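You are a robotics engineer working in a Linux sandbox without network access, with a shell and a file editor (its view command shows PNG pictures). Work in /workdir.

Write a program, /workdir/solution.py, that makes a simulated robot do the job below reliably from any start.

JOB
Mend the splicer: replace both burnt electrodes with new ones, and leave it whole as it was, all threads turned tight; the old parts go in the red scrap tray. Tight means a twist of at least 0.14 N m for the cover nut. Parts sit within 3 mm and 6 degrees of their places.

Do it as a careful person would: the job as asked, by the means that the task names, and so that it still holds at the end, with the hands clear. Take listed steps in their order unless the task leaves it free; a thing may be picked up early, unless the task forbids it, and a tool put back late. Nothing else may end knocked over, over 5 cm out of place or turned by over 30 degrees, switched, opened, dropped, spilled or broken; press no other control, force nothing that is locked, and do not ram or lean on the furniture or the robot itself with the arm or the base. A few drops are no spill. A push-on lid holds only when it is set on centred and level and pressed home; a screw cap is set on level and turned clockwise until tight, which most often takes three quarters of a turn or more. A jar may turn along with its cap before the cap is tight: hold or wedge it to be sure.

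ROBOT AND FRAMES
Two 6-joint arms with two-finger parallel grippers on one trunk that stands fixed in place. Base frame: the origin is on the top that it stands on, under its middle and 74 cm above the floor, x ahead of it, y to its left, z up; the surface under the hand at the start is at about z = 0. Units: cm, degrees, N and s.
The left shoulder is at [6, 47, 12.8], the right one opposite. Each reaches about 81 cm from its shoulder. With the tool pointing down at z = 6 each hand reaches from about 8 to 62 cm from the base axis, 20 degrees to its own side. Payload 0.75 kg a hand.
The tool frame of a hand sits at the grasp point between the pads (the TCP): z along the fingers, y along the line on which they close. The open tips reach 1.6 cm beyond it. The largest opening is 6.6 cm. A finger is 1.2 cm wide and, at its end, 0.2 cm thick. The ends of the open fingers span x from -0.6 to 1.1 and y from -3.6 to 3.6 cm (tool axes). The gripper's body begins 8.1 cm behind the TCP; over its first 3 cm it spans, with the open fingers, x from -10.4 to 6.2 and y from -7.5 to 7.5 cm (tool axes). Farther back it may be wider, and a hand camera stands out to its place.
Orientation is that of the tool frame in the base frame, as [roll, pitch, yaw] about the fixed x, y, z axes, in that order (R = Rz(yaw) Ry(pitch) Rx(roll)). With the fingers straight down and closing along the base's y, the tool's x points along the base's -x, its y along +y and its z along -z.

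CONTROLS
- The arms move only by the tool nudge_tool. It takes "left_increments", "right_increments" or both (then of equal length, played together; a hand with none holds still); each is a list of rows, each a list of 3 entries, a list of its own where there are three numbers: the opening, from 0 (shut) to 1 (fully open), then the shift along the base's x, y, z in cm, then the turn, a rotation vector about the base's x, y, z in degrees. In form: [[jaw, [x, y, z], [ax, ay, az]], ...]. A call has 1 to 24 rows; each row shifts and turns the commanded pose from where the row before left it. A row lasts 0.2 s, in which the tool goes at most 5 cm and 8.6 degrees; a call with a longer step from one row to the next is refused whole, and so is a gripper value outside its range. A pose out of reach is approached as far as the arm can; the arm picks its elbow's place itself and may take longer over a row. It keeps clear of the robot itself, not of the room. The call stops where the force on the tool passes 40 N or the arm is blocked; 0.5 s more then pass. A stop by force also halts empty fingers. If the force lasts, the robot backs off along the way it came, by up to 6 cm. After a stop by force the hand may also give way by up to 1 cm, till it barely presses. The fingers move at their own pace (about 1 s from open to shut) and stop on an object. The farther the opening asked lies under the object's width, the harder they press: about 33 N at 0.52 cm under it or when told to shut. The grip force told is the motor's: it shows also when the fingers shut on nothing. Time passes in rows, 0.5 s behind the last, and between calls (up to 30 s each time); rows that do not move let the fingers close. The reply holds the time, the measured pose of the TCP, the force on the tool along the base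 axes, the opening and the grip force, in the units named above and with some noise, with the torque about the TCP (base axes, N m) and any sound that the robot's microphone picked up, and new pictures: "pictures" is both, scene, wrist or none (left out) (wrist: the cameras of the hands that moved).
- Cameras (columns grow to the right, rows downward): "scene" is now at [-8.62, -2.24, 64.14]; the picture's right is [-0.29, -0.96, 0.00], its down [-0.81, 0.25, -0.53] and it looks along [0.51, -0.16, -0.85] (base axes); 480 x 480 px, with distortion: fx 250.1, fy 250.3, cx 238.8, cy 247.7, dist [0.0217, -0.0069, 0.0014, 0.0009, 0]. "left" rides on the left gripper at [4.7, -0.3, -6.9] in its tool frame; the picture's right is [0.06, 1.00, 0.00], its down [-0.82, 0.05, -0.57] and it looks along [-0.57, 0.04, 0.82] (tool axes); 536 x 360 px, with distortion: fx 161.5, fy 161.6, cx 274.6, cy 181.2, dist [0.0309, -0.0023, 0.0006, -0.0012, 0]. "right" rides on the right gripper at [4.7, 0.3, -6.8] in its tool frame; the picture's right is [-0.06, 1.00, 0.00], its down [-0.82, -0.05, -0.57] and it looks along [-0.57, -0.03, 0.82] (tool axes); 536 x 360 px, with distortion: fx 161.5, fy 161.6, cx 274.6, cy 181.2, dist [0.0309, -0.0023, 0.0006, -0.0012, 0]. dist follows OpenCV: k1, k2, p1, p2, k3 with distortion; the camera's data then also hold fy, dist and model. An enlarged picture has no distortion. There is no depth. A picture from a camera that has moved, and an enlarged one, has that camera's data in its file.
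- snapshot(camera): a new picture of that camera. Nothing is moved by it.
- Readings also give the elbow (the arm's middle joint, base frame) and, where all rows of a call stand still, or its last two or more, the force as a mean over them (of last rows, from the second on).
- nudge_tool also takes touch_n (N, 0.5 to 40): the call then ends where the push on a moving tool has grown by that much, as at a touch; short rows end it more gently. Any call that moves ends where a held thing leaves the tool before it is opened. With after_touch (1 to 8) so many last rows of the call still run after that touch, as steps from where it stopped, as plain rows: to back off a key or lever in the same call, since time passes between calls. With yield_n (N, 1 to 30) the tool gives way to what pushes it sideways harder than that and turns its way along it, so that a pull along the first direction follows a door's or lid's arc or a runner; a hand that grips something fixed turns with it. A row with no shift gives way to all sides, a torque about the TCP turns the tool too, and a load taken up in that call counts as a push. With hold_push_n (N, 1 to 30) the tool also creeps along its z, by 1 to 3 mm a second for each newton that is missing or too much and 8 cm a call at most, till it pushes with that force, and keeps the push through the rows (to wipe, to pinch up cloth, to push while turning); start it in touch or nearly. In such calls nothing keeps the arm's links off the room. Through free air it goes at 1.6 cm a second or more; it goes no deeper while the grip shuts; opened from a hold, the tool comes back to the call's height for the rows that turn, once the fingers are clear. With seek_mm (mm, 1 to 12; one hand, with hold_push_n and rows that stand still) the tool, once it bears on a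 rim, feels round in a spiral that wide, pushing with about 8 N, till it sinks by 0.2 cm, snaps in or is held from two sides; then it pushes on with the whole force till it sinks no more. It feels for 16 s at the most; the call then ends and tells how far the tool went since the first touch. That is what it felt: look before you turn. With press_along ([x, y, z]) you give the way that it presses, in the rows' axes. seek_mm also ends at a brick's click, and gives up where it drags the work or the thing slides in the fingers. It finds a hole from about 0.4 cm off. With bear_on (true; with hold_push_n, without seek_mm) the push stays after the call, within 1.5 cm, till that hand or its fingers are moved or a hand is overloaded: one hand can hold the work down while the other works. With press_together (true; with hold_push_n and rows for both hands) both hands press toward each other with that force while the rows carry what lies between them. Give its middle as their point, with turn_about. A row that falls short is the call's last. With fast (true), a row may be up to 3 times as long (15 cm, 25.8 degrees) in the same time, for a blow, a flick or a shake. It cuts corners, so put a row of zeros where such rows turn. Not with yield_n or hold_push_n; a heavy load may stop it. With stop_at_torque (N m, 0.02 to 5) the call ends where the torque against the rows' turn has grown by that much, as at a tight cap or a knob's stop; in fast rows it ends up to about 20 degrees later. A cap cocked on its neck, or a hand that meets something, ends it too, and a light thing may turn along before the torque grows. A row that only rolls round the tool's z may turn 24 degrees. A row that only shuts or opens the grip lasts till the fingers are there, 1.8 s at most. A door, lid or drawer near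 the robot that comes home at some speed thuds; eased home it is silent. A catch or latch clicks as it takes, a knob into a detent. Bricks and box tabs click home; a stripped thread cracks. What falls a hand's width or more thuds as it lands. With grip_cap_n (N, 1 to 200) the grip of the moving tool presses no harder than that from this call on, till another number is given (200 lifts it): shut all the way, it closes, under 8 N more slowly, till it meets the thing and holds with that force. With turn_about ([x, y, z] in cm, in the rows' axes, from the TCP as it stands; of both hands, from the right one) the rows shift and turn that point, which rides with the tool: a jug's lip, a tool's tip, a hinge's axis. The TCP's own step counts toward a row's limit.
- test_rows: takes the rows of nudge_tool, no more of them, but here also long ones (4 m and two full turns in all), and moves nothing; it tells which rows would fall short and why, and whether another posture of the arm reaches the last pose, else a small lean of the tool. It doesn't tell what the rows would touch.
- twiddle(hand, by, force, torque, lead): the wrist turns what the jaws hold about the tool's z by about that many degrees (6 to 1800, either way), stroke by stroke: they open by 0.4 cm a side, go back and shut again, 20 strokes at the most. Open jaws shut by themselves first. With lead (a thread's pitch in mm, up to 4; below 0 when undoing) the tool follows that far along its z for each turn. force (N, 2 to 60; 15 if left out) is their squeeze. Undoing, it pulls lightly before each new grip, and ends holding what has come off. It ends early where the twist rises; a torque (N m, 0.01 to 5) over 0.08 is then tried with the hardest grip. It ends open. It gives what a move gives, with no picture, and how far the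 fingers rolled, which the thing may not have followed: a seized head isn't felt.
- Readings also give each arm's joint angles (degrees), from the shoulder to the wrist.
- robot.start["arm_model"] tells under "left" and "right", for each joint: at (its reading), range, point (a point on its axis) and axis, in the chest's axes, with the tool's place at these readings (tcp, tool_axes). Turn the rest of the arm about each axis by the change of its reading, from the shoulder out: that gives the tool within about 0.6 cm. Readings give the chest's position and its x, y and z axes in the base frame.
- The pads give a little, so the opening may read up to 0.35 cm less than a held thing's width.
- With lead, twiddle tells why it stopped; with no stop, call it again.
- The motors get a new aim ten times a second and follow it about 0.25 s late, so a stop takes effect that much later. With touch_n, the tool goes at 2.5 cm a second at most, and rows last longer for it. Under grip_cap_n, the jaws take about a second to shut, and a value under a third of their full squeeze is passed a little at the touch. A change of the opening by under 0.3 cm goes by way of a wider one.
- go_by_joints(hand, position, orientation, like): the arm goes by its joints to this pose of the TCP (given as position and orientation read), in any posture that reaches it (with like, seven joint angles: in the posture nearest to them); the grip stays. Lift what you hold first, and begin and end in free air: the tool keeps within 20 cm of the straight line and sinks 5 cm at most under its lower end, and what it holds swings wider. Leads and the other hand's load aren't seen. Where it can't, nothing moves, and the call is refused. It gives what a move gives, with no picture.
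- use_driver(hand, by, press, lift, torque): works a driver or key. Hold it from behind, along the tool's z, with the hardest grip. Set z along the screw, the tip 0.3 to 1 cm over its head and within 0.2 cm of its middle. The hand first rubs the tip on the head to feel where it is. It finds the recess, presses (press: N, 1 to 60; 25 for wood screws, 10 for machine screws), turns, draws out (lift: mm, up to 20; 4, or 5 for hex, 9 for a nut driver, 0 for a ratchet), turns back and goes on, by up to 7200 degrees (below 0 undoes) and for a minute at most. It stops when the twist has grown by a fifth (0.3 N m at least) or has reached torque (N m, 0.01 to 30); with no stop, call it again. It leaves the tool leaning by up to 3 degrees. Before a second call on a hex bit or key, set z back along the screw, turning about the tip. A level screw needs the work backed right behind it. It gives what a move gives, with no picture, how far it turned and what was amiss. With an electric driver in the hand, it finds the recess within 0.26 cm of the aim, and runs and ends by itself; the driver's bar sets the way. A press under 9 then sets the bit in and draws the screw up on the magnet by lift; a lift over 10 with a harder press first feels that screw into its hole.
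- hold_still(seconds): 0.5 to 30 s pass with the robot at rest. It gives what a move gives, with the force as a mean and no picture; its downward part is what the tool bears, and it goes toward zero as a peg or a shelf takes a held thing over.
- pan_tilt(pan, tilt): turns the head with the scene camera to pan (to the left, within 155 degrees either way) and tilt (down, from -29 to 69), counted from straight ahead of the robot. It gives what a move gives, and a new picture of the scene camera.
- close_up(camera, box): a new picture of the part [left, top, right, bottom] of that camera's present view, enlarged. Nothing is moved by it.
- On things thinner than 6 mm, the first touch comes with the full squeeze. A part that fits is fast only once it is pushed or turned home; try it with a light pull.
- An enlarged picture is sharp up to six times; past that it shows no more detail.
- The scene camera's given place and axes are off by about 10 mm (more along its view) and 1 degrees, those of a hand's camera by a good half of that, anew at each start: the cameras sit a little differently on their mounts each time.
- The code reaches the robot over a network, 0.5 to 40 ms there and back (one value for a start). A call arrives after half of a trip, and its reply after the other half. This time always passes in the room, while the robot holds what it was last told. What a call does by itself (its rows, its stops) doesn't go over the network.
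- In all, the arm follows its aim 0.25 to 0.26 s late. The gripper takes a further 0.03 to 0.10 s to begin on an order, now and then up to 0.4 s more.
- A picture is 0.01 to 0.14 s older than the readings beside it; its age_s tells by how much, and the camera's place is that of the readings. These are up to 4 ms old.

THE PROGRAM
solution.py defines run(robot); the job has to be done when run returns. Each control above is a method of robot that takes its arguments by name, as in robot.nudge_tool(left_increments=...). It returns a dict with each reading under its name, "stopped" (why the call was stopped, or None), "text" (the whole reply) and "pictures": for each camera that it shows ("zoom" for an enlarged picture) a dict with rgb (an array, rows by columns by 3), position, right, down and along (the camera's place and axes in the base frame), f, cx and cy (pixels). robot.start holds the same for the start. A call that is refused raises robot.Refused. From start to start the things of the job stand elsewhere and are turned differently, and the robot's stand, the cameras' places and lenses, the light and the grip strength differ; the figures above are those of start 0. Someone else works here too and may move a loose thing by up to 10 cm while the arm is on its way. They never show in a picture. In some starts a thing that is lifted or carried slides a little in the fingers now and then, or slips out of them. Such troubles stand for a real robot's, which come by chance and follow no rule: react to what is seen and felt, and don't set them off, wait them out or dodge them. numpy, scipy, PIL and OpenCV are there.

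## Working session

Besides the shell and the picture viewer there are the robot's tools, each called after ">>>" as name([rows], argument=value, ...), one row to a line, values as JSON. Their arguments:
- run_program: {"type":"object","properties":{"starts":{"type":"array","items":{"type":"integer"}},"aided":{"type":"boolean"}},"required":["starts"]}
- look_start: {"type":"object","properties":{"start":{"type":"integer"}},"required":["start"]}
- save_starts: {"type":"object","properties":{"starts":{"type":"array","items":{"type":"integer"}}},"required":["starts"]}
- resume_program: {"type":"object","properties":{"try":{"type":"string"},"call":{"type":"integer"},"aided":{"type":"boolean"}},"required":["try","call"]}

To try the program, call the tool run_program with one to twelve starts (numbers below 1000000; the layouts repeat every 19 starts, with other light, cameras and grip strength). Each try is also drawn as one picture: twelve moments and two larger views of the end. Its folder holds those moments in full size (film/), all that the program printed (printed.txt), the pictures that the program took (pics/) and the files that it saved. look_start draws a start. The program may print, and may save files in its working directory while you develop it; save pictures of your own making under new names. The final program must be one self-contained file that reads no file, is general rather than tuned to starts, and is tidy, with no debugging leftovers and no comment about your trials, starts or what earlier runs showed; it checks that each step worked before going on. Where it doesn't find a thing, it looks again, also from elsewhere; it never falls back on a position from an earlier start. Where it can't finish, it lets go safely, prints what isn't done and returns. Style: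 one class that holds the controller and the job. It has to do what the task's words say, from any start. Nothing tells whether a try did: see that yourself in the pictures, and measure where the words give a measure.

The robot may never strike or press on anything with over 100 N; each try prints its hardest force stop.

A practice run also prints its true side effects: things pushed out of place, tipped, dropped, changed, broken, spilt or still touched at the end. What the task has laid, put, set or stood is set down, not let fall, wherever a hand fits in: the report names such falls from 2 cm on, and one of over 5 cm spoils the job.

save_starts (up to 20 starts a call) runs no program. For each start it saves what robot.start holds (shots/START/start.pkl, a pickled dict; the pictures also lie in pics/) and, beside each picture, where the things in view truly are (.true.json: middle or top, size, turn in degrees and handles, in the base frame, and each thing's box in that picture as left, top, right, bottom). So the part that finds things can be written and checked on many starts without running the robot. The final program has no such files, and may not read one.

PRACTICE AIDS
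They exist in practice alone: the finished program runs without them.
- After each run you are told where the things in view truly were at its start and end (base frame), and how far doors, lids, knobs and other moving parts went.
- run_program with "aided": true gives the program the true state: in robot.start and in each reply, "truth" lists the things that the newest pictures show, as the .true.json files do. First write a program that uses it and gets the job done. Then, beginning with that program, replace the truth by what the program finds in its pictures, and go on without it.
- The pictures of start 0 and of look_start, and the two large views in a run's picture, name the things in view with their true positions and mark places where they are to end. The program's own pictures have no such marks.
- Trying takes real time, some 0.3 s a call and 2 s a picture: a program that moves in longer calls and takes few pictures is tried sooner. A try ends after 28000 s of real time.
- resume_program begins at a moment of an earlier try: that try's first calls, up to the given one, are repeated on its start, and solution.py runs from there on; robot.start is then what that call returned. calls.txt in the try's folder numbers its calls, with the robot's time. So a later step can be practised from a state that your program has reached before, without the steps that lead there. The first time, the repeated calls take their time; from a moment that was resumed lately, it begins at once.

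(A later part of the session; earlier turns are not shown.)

View /workdir/pics/rec51.png

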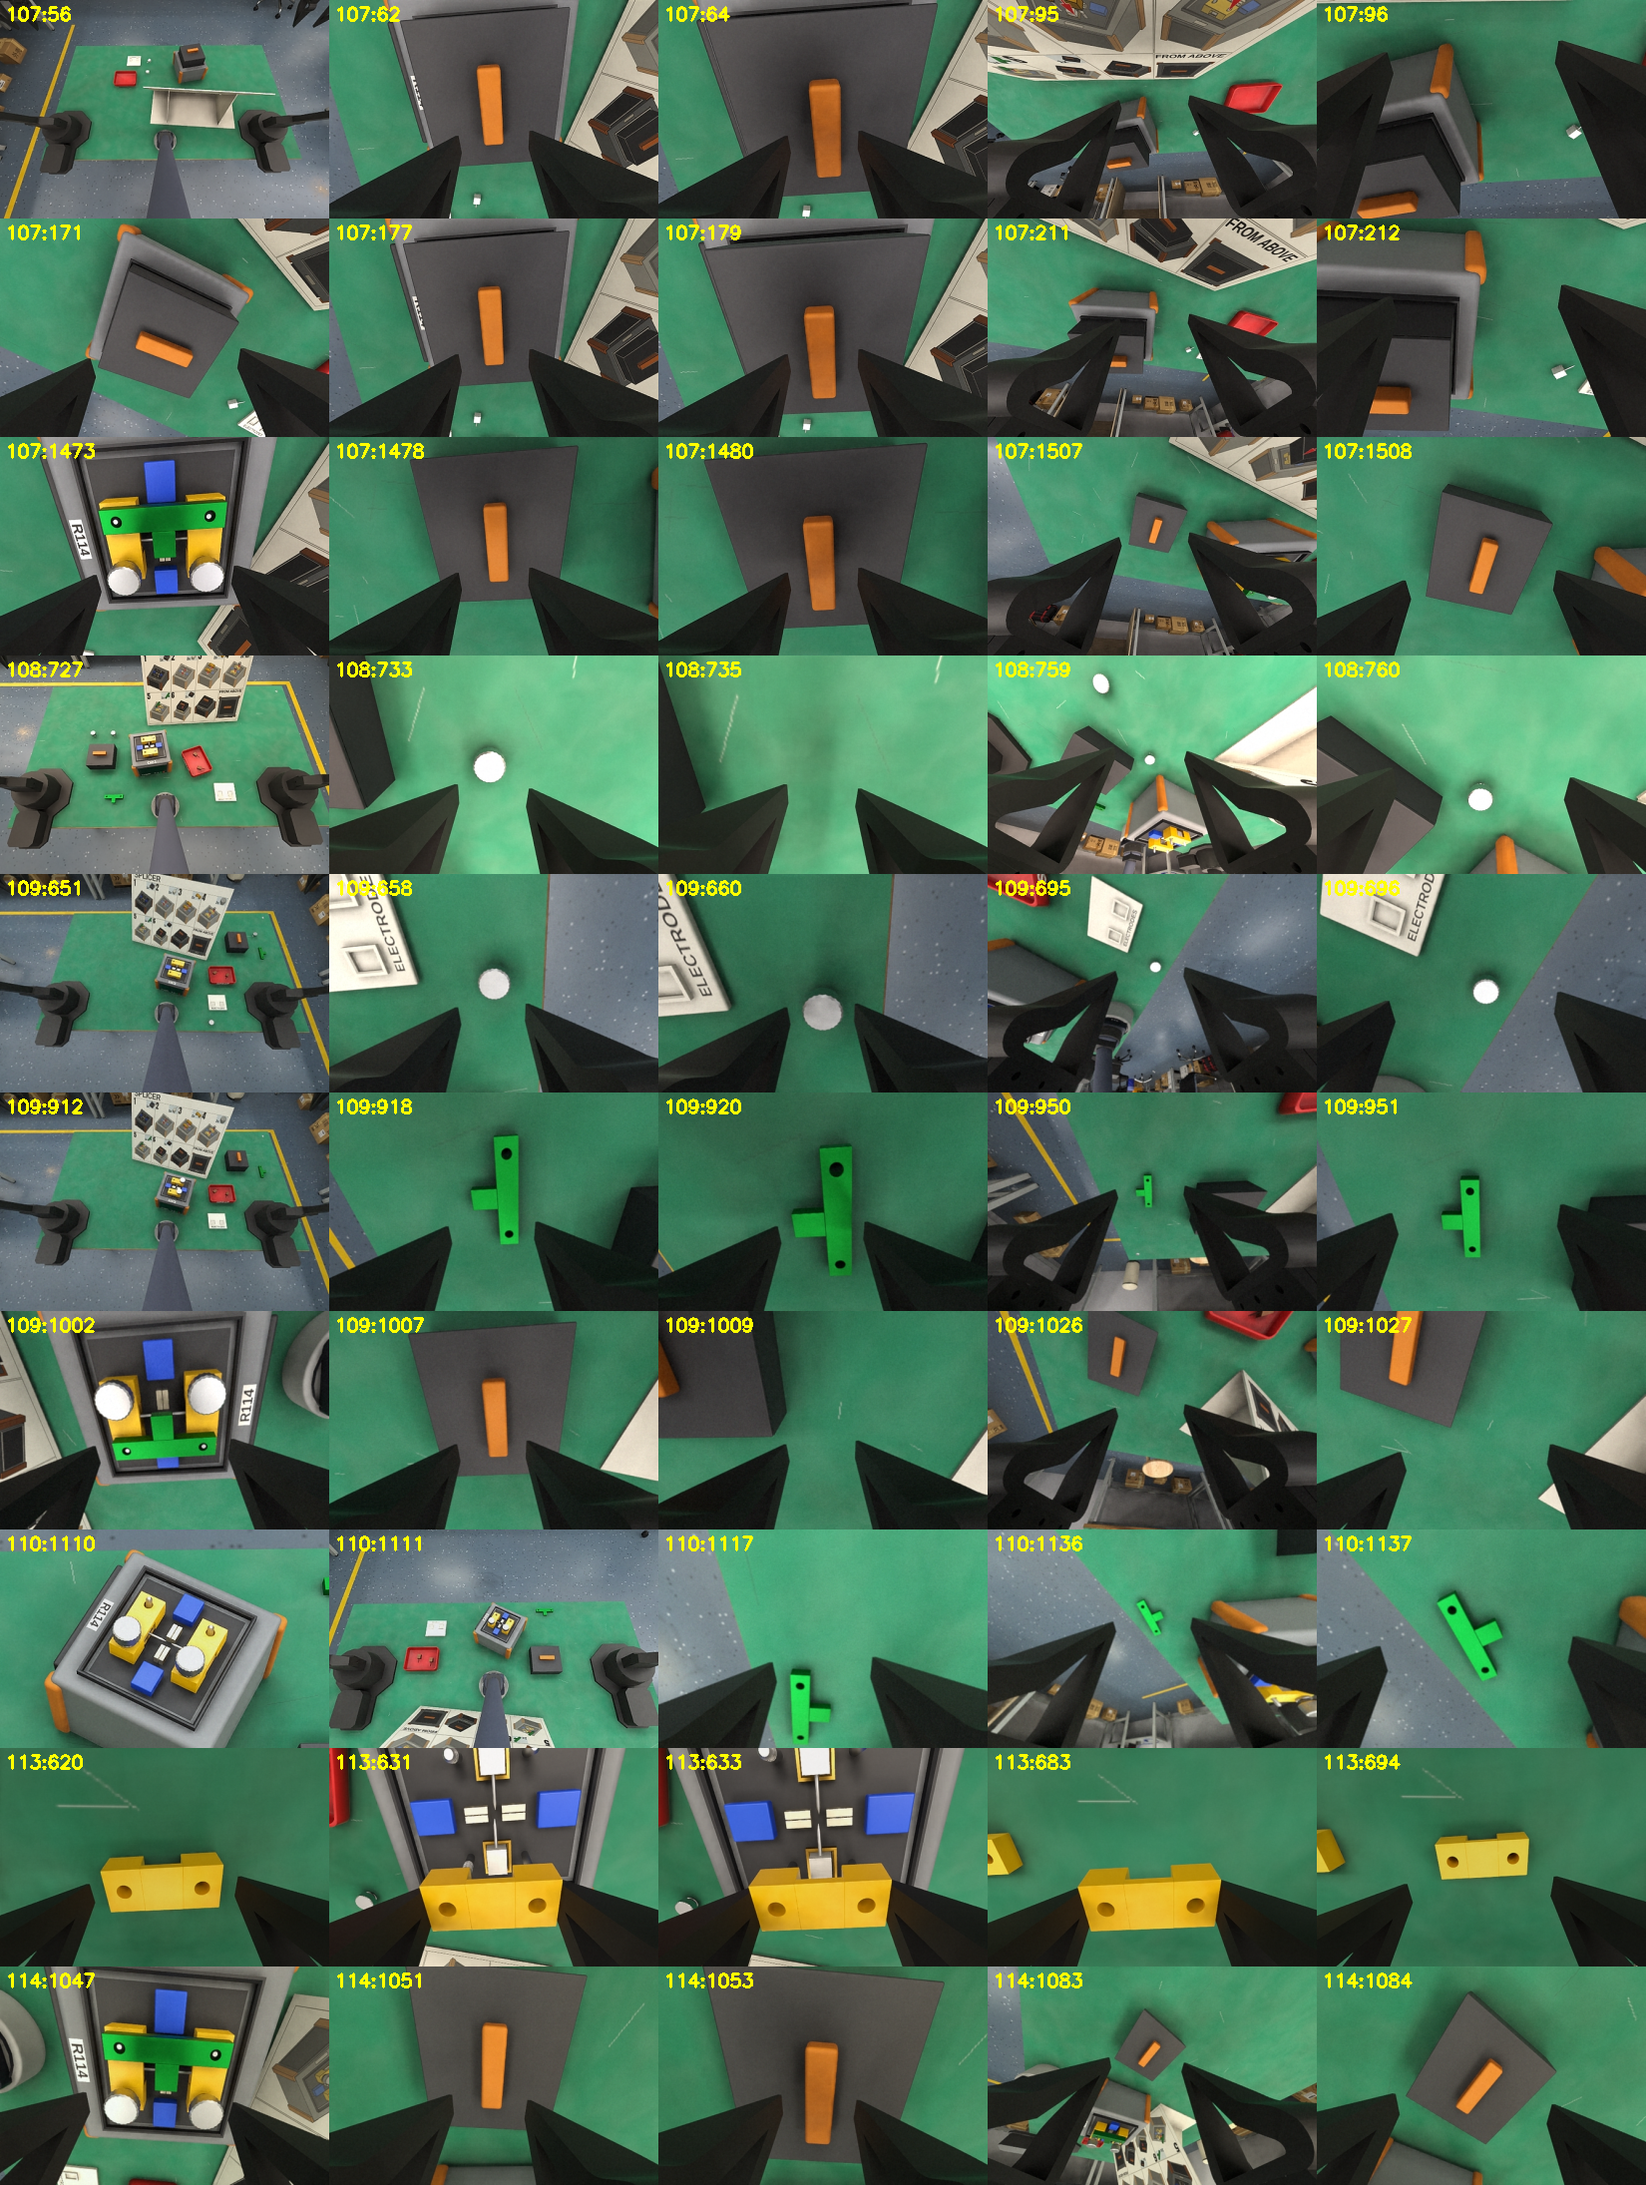

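View /workdir/pics/in51.png

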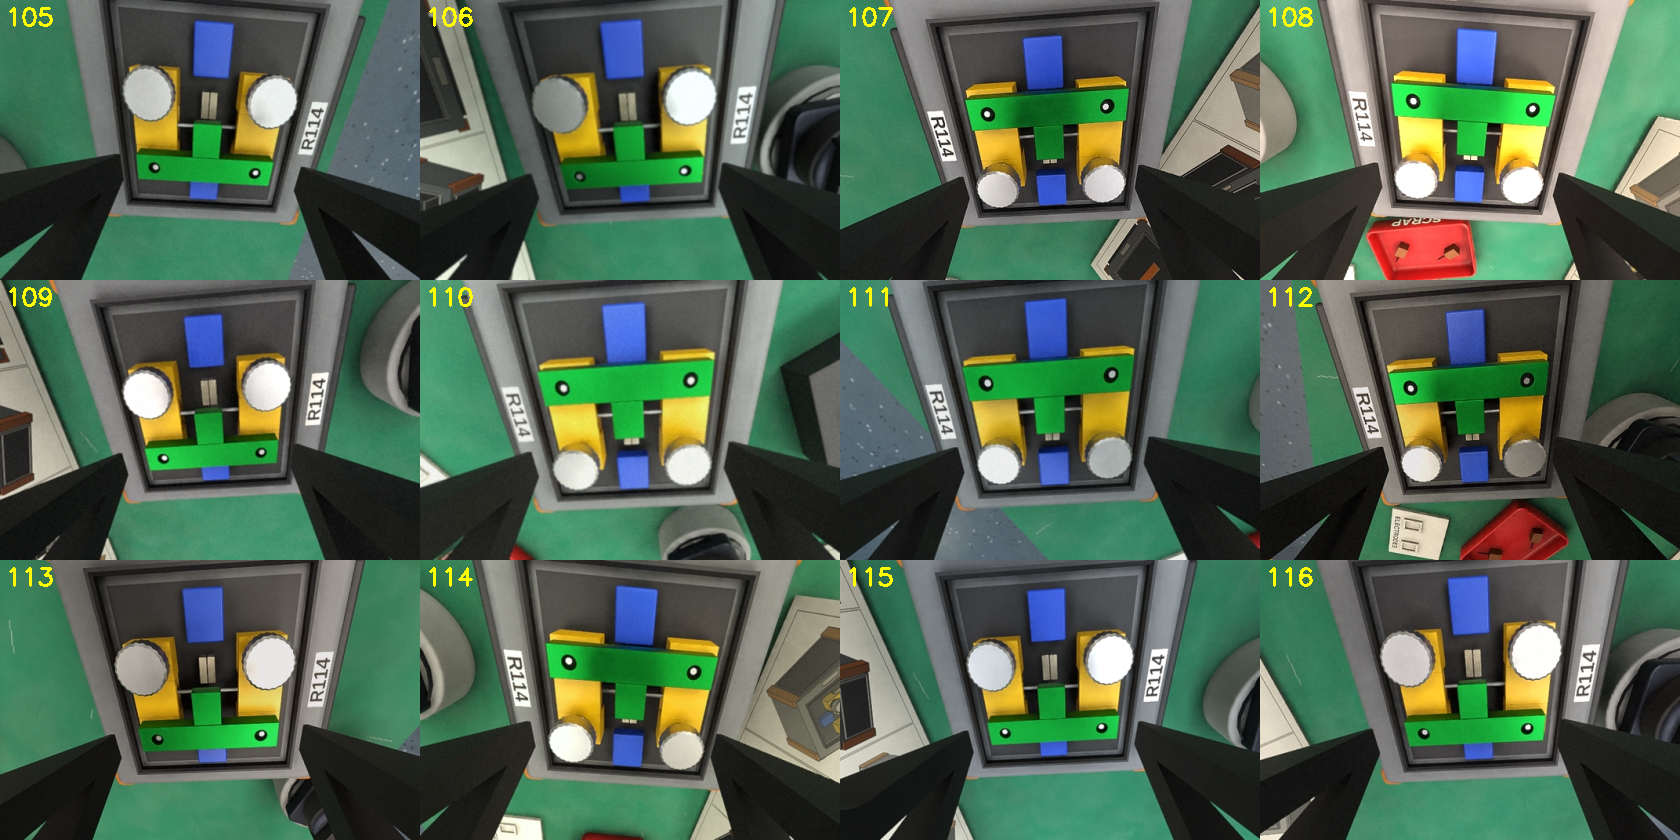

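View /workdir/pics/tray107.png

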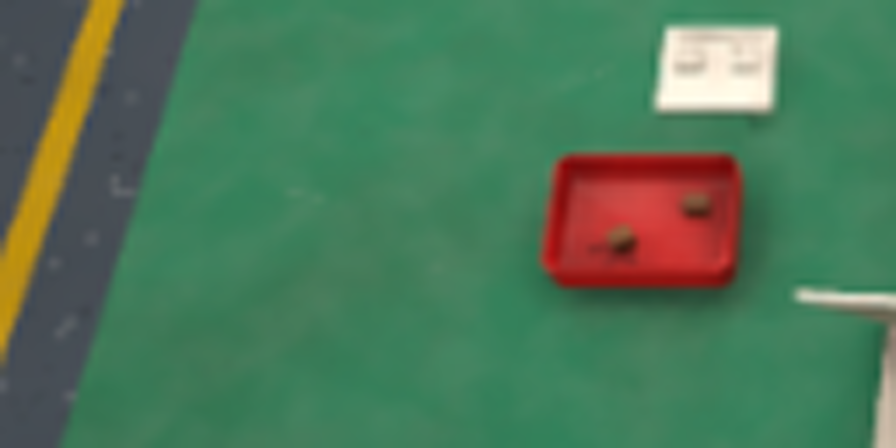

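```bash
cd /workdir && python3 -m py_compile solution.py && cmp solution.py final_v7.py && head -n $(wc -l < solution.py) runs/051_start105/solution.py | cmp - solution.py && echo "same as the tested file, minus the guard"; grep -nE "^import|^from|^class |[^._a-z]open\(|pickle|truth|_Timed|TimeoutError|print\(" solution.py; tail -4 solution.py
```

```text
same as the tested file, minus the guard
6:from contextlib import suppress
7:from functools import partial
8:from itertools import permutations, product
9:from types import SimpleNamespace as NS
11:import cv2
12:import numpy as np
13:from scipy.spatial import ConvexHull
14:from scipy.spatial.transform import Rotation as Rot
878:class SplicerRepair:
1009:    def open(self, arm, width):
1792:        print(f'The {nut.name} is tight at {max(borne):.2f} N m.')
1908:            print(f'Stopped: {trouble}. Not done: {", ".join(name for name, _ in steps)}.')


def run(robot):
    SplicerRepair(robot).run()
```

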